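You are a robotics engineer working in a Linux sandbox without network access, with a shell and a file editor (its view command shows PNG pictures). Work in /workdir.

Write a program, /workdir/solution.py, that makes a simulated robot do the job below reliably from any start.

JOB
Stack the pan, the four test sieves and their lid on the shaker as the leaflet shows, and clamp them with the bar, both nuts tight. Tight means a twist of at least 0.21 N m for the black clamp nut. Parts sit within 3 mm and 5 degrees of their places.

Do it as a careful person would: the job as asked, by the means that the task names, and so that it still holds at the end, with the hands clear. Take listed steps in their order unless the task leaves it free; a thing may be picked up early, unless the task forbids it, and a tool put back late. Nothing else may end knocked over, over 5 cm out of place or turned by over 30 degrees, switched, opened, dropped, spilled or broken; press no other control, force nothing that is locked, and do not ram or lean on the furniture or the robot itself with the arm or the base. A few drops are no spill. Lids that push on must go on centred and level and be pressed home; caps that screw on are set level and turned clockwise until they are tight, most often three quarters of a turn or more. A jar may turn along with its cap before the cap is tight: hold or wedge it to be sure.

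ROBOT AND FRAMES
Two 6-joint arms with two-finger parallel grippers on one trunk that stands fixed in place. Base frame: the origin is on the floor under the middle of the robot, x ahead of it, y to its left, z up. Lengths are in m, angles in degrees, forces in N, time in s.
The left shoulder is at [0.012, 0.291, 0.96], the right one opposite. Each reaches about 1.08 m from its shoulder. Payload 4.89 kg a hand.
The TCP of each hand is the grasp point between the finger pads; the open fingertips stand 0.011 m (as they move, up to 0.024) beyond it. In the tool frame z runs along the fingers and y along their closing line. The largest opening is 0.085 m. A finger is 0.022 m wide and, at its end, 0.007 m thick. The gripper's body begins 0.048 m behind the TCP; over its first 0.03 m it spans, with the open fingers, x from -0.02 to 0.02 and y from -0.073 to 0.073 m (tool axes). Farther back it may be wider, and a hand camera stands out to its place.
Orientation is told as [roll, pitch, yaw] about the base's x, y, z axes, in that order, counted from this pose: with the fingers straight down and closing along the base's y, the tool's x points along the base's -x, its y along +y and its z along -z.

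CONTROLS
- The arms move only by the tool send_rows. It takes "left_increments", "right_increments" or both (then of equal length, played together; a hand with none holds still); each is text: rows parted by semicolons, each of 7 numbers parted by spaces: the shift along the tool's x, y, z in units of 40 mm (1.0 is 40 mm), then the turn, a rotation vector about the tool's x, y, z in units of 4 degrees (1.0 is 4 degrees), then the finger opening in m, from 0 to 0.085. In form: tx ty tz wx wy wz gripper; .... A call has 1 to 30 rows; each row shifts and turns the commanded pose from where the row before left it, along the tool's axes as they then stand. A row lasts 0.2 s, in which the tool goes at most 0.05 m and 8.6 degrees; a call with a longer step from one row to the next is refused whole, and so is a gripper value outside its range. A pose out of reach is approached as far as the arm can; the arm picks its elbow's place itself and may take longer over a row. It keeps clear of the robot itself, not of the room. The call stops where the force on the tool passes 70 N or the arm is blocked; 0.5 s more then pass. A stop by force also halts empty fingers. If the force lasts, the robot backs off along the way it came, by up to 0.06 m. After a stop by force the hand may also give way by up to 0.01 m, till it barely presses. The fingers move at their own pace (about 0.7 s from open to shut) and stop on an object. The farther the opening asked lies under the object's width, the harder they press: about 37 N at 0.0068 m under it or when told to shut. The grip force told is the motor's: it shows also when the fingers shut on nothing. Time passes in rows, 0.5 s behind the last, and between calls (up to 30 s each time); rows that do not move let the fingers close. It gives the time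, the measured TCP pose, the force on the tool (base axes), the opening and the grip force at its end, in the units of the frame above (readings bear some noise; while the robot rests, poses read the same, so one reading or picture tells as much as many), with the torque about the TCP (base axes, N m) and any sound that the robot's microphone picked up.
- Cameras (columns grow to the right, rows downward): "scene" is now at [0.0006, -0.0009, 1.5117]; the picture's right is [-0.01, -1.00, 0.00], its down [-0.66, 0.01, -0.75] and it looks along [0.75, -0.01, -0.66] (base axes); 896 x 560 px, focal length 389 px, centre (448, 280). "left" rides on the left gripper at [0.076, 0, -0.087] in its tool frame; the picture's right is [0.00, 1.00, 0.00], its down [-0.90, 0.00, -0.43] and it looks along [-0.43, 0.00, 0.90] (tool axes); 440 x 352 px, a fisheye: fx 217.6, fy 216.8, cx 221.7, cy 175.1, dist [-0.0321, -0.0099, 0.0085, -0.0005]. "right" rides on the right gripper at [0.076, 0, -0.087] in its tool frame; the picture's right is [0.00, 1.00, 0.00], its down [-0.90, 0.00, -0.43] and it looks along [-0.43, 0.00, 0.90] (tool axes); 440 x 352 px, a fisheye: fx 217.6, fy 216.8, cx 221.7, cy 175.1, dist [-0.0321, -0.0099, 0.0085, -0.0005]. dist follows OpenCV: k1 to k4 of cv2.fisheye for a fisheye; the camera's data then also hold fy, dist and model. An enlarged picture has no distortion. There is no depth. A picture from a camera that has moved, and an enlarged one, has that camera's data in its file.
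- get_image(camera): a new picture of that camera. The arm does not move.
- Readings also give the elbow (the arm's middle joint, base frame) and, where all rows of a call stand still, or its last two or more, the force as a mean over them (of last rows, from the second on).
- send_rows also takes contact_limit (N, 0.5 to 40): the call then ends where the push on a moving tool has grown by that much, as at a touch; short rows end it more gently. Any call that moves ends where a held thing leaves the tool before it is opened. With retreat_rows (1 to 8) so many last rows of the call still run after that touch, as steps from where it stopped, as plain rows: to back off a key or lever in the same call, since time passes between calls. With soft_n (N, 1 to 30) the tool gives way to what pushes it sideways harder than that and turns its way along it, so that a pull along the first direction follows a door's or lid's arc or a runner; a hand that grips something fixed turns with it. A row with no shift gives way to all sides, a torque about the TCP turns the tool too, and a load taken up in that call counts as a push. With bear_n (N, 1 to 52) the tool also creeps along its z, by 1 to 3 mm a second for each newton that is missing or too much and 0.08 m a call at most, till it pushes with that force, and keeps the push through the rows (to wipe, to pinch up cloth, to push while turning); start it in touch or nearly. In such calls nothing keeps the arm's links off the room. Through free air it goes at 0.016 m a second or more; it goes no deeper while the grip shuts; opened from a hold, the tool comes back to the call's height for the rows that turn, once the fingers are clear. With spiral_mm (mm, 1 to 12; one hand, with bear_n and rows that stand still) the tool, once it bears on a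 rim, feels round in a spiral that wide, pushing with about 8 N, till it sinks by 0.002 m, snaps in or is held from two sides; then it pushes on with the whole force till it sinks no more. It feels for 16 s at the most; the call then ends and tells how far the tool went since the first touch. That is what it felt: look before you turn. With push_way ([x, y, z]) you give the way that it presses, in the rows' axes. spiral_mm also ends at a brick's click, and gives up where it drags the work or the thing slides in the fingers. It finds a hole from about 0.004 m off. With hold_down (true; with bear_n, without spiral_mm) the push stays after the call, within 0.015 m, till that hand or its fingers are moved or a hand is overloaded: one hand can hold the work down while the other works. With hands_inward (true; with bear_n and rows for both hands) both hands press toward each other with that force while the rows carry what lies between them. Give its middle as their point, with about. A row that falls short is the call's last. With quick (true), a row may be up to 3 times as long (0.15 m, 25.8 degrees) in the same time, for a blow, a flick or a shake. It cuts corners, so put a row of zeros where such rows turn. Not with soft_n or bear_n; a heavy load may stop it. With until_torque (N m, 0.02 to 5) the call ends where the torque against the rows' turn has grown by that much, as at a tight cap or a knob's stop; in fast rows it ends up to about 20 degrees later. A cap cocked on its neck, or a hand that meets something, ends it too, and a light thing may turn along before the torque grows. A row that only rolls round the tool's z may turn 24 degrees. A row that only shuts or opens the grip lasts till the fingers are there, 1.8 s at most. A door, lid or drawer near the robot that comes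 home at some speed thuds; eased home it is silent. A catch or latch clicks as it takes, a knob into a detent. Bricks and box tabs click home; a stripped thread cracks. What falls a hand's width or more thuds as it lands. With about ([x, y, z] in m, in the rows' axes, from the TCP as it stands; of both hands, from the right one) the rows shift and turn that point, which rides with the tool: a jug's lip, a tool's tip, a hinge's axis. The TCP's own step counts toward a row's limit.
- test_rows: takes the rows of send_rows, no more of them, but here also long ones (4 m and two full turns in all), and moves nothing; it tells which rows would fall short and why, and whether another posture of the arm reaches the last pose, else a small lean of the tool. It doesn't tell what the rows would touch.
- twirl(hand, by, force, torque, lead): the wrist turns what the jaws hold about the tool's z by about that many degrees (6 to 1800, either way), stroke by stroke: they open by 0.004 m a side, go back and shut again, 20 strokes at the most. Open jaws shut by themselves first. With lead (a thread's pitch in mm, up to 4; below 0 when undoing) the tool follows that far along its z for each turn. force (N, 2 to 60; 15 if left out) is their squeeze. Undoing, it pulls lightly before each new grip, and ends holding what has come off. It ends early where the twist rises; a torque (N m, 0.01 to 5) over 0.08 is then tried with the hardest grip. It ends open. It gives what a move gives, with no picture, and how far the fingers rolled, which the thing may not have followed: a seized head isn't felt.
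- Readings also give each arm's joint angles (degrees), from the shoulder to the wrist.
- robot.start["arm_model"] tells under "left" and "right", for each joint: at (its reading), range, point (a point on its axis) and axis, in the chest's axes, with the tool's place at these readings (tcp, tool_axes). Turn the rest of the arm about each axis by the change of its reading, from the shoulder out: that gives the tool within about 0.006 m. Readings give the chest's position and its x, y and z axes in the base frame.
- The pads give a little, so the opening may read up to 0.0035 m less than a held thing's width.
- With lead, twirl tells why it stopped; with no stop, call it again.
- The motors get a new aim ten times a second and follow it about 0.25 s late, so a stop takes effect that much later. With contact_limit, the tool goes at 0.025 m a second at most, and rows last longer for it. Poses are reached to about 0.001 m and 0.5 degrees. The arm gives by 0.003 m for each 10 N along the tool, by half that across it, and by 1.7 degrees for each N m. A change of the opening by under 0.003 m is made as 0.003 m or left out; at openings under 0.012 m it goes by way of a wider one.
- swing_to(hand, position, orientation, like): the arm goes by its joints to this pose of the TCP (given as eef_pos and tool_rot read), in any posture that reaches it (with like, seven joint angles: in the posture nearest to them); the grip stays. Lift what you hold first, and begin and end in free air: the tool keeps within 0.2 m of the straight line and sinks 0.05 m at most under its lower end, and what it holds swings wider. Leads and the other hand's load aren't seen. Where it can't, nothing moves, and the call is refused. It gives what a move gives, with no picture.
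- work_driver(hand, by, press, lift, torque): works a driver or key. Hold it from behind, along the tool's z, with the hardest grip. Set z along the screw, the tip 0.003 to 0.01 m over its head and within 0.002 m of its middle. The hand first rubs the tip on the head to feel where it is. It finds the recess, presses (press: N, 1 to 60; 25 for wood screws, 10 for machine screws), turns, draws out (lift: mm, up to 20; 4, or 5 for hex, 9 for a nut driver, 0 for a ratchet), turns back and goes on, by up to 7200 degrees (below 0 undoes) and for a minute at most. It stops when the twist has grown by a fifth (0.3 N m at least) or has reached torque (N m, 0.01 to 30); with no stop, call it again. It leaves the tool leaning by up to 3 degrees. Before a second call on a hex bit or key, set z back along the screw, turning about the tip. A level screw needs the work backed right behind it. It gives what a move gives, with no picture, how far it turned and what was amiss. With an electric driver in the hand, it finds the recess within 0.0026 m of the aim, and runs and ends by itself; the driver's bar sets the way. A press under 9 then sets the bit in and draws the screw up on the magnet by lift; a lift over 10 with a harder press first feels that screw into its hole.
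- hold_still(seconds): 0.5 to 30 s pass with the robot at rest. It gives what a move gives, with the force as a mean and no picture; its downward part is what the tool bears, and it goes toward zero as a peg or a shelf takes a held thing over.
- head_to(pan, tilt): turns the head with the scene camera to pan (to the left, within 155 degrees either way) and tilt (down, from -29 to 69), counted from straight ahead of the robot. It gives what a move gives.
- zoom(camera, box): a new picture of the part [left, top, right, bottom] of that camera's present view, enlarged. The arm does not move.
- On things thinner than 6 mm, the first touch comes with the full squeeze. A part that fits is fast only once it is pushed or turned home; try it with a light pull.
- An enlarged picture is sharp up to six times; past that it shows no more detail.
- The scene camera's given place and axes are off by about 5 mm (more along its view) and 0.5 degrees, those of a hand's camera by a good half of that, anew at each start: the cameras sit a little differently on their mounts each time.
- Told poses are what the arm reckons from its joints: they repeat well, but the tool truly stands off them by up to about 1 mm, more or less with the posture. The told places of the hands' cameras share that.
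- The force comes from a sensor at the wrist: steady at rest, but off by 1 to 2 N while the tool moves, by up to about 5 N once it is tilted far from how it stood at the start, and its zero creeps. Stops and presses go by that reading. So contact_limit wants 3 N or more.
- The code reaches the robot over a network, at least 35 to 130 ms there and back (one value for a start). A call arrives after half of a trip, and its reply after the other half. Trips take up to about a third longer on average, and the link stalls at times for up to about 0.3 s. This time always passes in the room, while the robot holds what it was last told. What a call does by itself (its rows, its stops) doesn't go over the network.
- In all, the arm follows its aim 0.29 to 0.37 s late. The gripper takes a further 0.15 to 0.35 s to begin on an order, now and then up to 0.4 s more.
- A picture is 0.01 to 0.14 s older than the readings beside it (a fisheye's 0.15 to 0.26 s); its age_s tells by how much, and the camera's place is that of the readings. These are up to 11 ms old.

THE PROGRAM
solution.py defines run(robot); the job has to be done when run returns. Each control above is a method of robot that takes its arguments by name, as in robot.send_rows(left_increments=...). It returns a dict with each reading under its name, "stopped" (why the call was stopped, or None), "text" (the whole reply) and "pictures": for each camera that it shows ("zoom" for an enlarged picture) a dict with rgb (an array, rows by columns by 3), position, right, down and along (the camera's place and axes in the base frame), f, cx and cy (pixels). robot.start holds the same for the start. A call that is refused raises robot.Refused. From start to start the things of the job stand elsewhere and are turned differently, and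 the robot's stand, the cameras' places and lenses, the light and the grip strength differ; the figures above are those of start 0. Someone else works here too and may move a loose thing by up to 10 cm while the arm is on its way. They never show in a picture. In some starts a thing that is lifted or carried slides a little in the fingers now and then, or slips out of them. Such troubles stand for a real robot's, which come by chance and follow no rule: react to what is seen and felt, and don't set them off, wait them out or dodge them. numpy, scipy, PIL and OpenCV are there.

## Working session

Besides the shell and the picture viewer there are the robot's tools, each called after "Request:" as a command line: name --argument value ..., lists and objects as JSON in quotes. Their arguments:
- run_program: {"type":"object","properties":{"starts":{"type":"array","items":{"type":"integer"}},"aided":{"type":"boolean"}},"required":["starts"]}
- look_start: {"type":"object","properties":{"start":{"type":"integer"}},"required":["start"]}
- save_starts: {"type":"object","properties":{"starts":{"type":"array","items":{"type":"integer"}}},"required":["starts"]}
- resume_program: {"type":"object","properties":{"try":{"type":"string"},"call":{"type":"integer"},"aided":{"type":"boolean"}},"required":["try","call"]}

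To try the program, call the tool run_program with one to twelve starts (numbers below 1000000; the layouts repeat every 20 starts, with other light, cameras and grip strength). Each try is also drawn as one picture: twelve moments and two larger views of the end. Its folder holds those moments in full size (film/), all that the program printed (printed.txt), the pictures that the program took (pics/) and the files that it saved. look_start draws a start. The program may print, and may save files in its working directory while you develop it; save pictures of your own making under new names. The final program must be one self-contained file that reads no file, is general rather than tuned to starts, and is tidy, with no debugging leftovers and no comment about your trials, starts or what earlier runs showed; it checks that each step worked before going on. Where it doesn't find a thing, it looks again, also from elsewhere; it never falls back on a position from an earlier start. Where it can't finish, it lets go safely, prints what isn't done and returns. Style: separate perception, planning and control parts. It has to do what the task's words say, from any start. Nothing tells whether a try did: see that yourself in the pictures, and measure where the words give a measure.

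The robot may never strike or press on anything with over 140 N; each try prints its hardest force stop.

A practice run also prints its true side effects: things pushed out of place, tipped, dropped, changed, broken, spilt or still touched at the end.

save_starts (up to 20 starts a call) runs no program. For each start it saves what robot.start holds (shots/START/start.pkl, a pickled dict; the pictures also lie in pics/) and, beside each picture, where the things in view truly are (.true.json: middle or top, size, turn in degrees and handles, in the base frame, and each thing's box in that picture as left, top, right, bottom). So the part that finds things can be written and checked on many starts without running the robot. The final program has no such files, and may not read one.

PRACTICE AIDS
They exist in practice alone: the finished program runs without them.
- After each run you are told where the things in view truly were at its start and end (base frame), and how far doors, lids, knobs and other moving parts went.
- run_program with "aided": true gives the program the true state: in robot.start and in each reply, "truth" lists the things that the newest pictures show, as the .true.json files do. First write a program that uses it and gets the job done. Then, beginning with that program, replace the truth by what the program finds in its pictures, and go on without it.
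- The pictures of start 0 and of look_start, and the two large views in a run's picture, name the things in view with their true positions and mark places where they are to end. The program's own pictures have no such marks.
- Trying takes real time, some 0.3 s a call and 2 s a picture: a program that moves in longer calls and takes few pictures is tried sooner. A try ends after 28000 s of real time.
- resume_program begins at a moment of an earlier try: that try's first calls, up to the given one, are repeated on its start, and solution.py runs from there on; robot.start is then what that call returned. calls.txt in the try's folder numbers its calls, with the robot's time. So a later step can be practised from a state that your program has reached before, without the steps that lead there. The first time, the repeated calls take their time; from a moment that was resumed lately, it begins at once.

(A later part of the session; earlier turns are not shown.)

View /workdir/tmp/a.png

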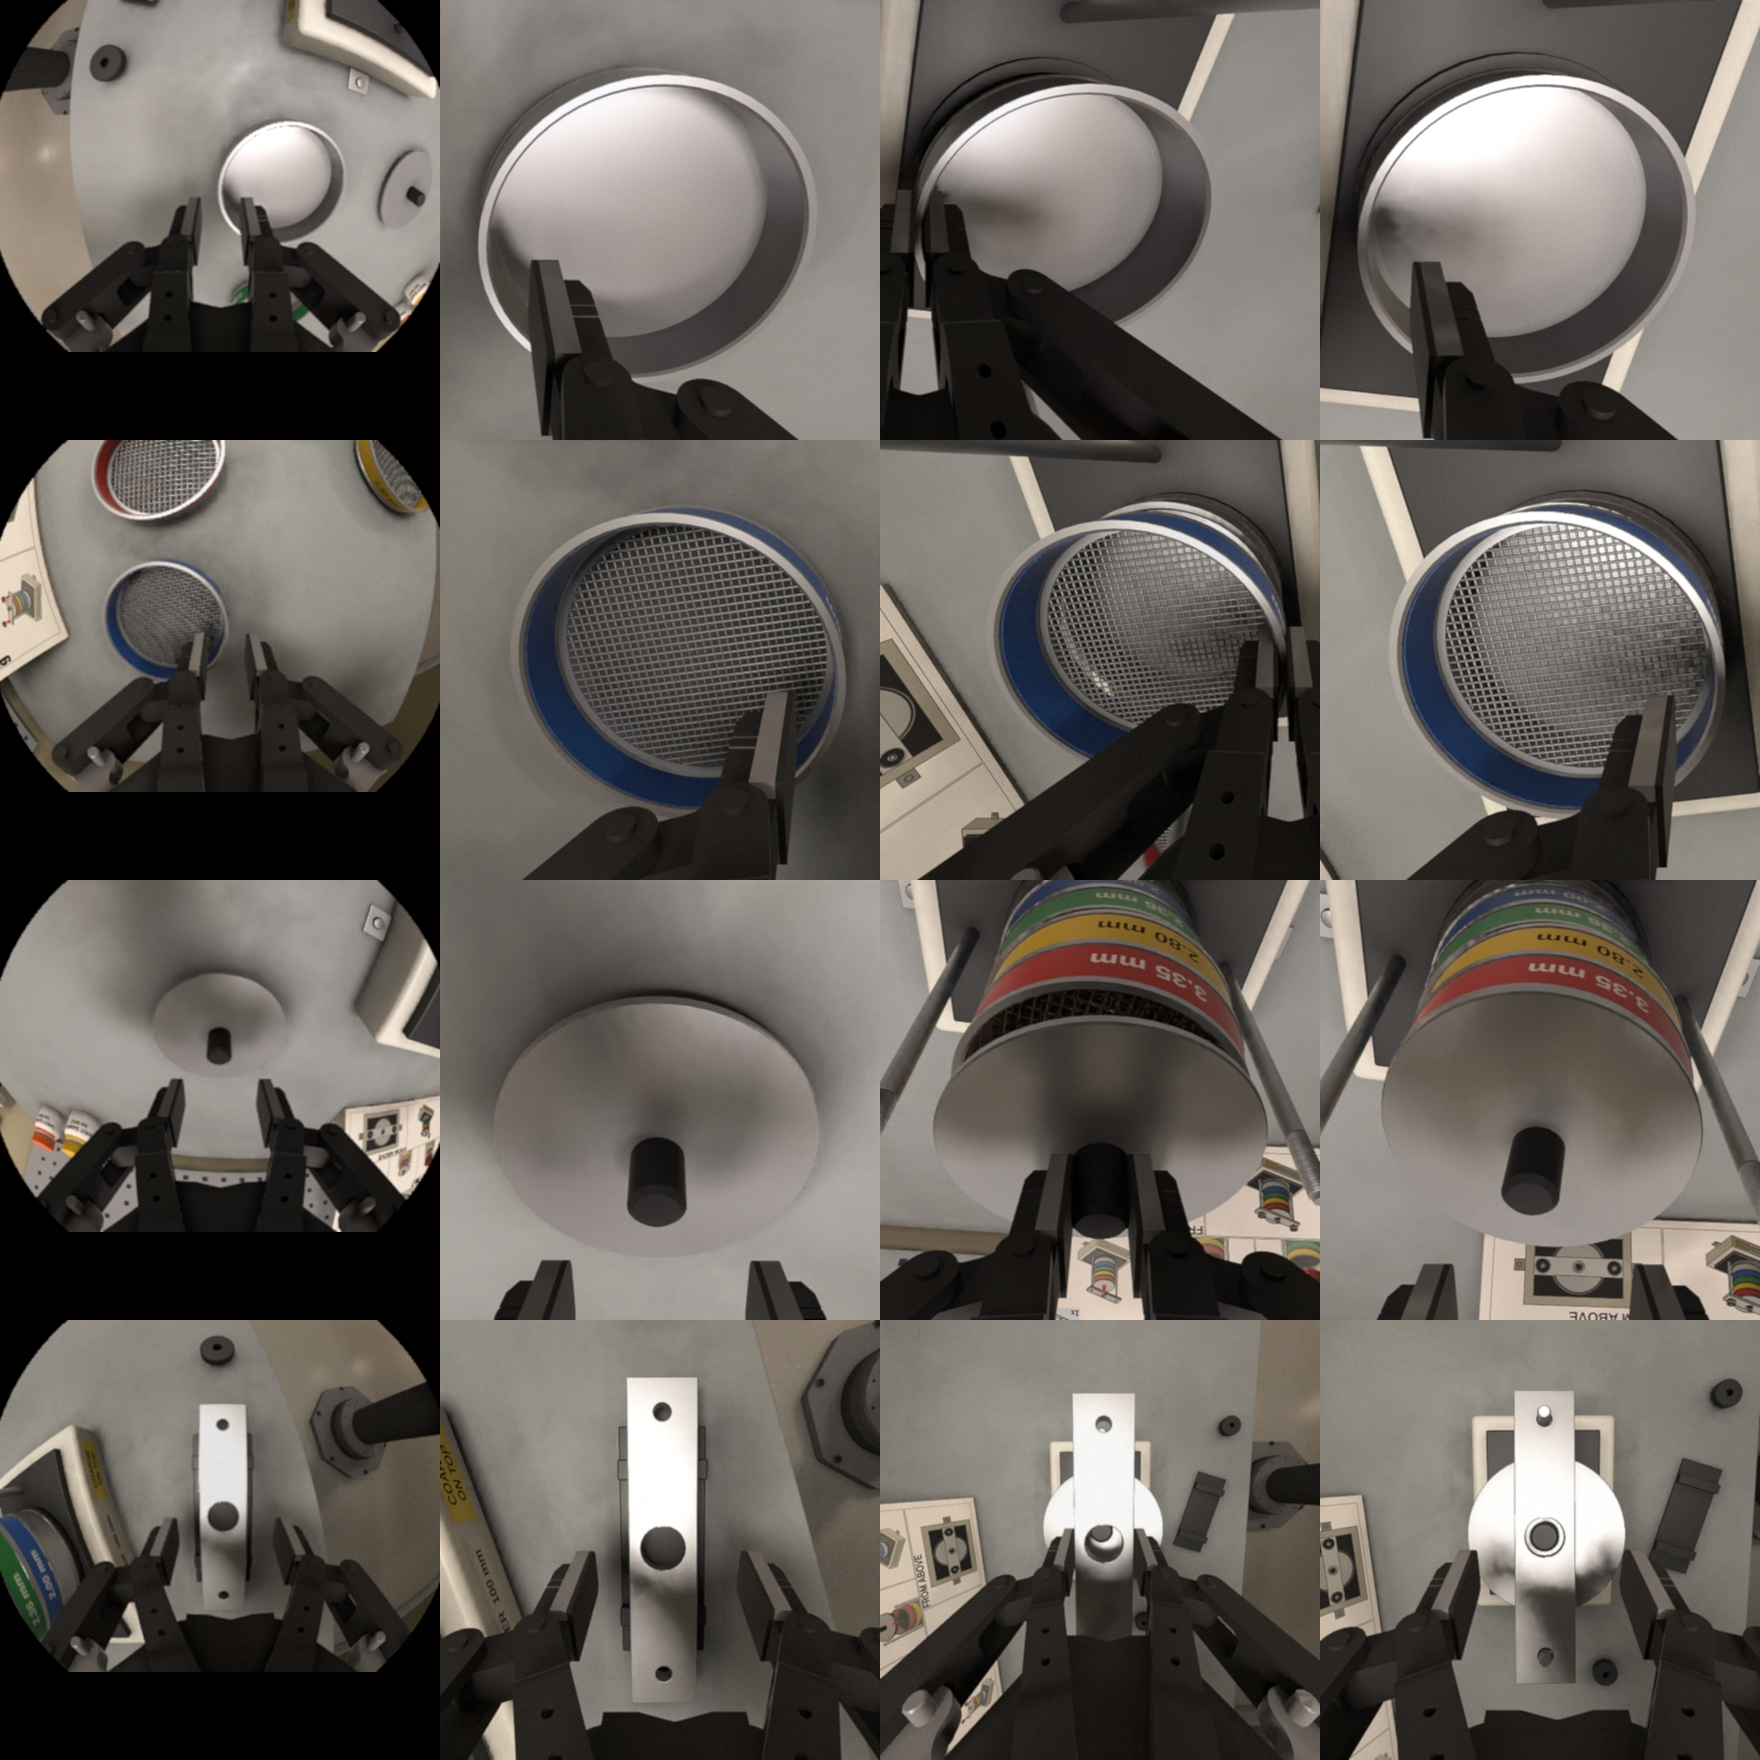

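```bash
cd /workdir; ls shots/0 shots/0/pics; python3 - <<'E'
from PIL import Image
W=Image.new('RGB',(5*360,4*200))
for i in range(20):
    im=Image.open(f'shots/{i}/pics/000_scene.png').crop((200,150,700,428)).resize((360,200),Image.LANCZOS)
    W.paste(im,((i%5)*360,(i//5)*200))
W.save('tmp/a.png')
E
cat runs/007_start0/log.txt | sed -n 1,40p | cut -c1-220
```

```text
shots/0:
pics
start.pkl

shots/0/pics:
000_left.json
000_left.png
000_left.true.json
000_right.json
000_right.png
000_right.true.json
000_scene.json
000_scene.png
000_scene.true.json
 #1 4.3 send l n18  [0.4994, 0.5805, 1.1198] [0.0, 0.0, 0.0] F [0.0, -0.2, 0.3] T [0.04, 0.0, 0.0] w 0.0851 0.0 
 #2 7.6 send r n13  [0.4998, -0.5802, 1.1196] [0.0, 0.0, 0.0] F [-0.4, 0.0, 0.1] T [0.0, -0.05, -0.01] w 0.0851 0.1 
 #4 13.1 send l n22  [0.8227, 0.0668, 1.0427] [0.0, 15.1, 80.1] F [1.1, 0.3, -0.5] T [-0.05, 0.16, -0.04] w 0.0851 0.1 
 #6 17.5 send l n17  [0.7402, -0.0001, 0.9852] [0.3, -25.0, 20.2] F [-0.5, -0.1, 0.4] T [0.0, -0.04, 0.01] w 0.0851 0.2 
 #8 21.0 send l n13  [0.7924, 0.1008, 1.0178] [0.0, -9.8, -30.0] F [0.0, 0.1, -0.4] T [-0.03, -0.01, 0.01] w 0.0851 0.1 
 #10 24.6 send l n13  [0.8802, 0.1784, 1.003] [0.1, -18.1, -90.1] F [1.0, 0.2, -0.6] T [-0.06, 0.13, -0.04] w 0.0851 0.1 
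left [0.8747 0.0517 0.7925] 0.03717637473674237 [-0.0029  0.0014 -0.0049] [-0.1907 -0.1156  0.0999] 0.8096740273396424
 #12 30.2 send l n21  [0.5001, 0.5797, 1.1205] [-0.1, 0.0, 0.0] F [0.3, -0.6, 0.4] T [0.08, 0.05, -0.01] w 0.0851 0.1 
 #13 35.7 send r n24  [0.7954, 0.0144, 1.043] [0.1, 14.9, -80.0] F [-0.5, -0.4, -0.7] T [0.09, -0.08, -0.07] w 0.0851 0.0 
 #15 40.3 send r n18  [0.735, 0.1021, 0.9861] [-0.1, -24.9, -20.0] F [-0.5, 0.2, 0.2] T [-0.03, -0.02, -0.04] w 0.0851 0.0 
 #17 43.8 send r n13  [0.7872, 0.0003, 1.0192] [0.0, -10.1, 29.9] F [-0.6, 0.0, -0.3] T [-0.01, -0.08, -0.05] w 0.0851 0.2 
 #19 47.3 send r n13  [0.8753, -0.0767, 1.0025] [0.0, -18.0, 90.0] F [-0.8, -0.3, -0.6] T [0.07, -0.11, -0.07] w 0.0851 0.1 
right [0.8747 0.0492 0.7939] 0.19209745541913514 [-0.0001  0.0008 -0.0025] [ 0.2291  0.079  -0.3032] 0.7989473684210526
 #21 53.3 send r n23  [0.4998, -0.5821, 1.1221] [0.1, -0.1, -0.2] F [-0.3, 0.2, 0.2] T [-0.03, -0.04, -0.02] w 0.0851 0.0 
pan right cost 0.76 [  0.    5.  -82.5] [  0.    5.  -82.5] t 0.2
 #22 59.1 send r n21  [0.7624, -0.1827, 0.823] [0.0, 4.8, -82.4] F [-0.3, -0.2, 0.1] T [0.04, -0.05, -0.02] w 0.024 0.2 
 #25 62.4 send r n11 {'contact_limit': 5} [0.7616, -0.1828, 0.7788] [0.0, 4.8, -82.4] F [0.0, -0.1, 0.4] T [0.01, -0.01, -0.01] w 0.024 0.1 
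 #26 63.9 send r n1  [0.7616, -0.1827, 0.7788] [0.1, 4.8, -82.3] F [-0.2, 0.3, 0.4] T [-0.01, -0.02, 0.03] w 0.0038 33.7 
 #27 65.6 send r n5  [0.7616, -0.1829, 0.8229] [-0.1, 4.8, -82.4] F [-0.4, 0.0, -1.9] T [-0.01, 0.01, -0.04] w 0.0038 33.9 
 #28 70.0 send r n18  [0.8234, 0.0404, 0.851] [0.2, 5.0, -82.4] F [-0.3, -0.4, -1.8] T [0.03, 0.05, -0.04] w 0.0038 33.6 
truth [{'name': 'steel catch pan', 'centre': [0.873, 0.049, 0.828], 'size': [0.105, 0.105, 0.032], 'yaw': -88.0, 'tilt': 0, 'foot_top_z': [0.811, 0.844]}] [0.8738 0.0515 0.8429]
 #30 71.4 send r n2  [0.8243, 0.0406, 0.8522] [0.1, 4.5, -82.4] F [0.1, 0.0, -1.7] T [-0.01, 0.09, -0.02] w 0.0038 33.6 
 #31 72.9 send r n4 {'contact_limit': 5} [0.8248, 0.0403, 0.8443] [0.0, 4.5, -82.4] F [-0.2, -0.1, -1.7] T [0.02, 0.07, -0.01] w 0.0038 33.5 
 #32 75.8 send r n12 {'contact_limit': 4} [0.8246, 0.0405, 0.8328] [0.3, 4.7, -82.4] F [-0.4, 0.3, 0.3] T [-0.1, -0.03, 0.01] w 0.0038 33.9 stopped in row 12 (right hand): the force on the tool changed by as much as was 
 #33 76.8 hold r n1 {'seconds': 0.5} [0.8246, 0.0406, 0.8328] [0.3, 4.7, -82.4] F [-0.4, -0.4, 0.1] T [0.05, -0.02, -0.02] w 0.0038 33.2 
seated at [ 0.0003 -0.      0.0323]
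 #34 78.1 send r n1  [0.8246, 0.0406, 0.8328] [0.3, 4.7, -82.4] F [-0.3, 0.0, 0.2] T [0.0, -0.04, -0.01] w 0.024 0.0 
 #35 79.8 send r n5  [0.8248, 0.0406, 0.8779] [0.3, 4.7, -82.4] F [0.0, -0.1, -0.1] T [0.01, -0.01, -0.03] w 0.024 0.0 
truth [{'name': 'steel catch pan', 'centre': [0.874, 0.049, 0.81], 'size': [0.105, 0.105, 0.032], 'yaw': -88.0, 'tilt': 0, 'foot_top_z': [0.794, 0.826]}]
blue left cost 0.76 [ 0.   5.  82.5] [ 0.   5.  82.5] t 0.1
 #37 86.0 send r n26  [0.5014, -0.5824, 1.1216] [-0.2, 0.0, 0.0] F [0.2, 0.1, 0.1] T [0.01, 0.02, -0.01] w 0.024 0.1 
 #38 91.1 send l n19  [0.8925, 0.4482, 0.8233] [-0.1, 5.1, 82.4] F [0.2, 0.3, 0.4] T [-0.04, 0.04, -0.01] w 0.024 0.1 
 #41 94.4 send l n11 {'contact_limit': 5} [0.8923, 0.4486, 0.7783] [-0.1, 5.1, 82.4] F [0.3, 0.2, 0.7] T [0.0, 0.04, 0.0] w 0.024 0.1 
 #42 95.9 send l n1  [0.8923, 0.4485, 0.7784] [-0.1, 5.0, 82.3] F [0.3, -0.2, 0.5] T [0.02, 0.04, -0.02] w 0.0038 33.3 
 #43 97.6 send l n5  [0.8927, 0.4483, 0.8234] [0.0, 5.1, 82.4] F [0.0, 0.5, -1.6] T [-0.04, 0.07, -0.02] w 0.0038 33.1 
 #44 104.1 send l n27  [0.8242, 0.0594, 0.877] [0.0, 5.0, 82.4] F [0.3, 0.6, -1.7] T [-0.06, 0.12, -0.01] w 0.0038 33.9 
truth [{'name': 'blue test sieve', 'centre': [0.874, 0.051, 0.854], 'size': [0.105, 0.105, 0.032], 'yaw': -91.0, 'tilt': 1, 'foot_top_z': [0.837, 0.871]}] [0.8749 0.052  0.8705]
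 #46 105.4 send l n2  [0.8241, 0.0594, 0.8771] [0.0, 5.0, 82.4] F [0.4, 0.4, -1.6] T [-0.05, 0.13, -0.01] w 0.0038 33.1 
 #47 106.9 send l n4 {'contact_limit': 5} [0.8236, 0.0584, 0.8686] [0.0, 5.0, 82.4] F [0.4, 0.3, -1.1] T [-0.01, 0.13, 0.0] w 0.0038 33.5 
 #48 109.8 send l n12 {'contact_limit': 4} [0.8238, 0.0583, 0.8574] [-0.2, 5.0, 82.4] F [0.2, 0.2, 0.7] T [0.02, -0.01, 0.0] w 0.0038 33.3 stopped in row 11 (left hand): the force on the tool changed by as much as was as
```

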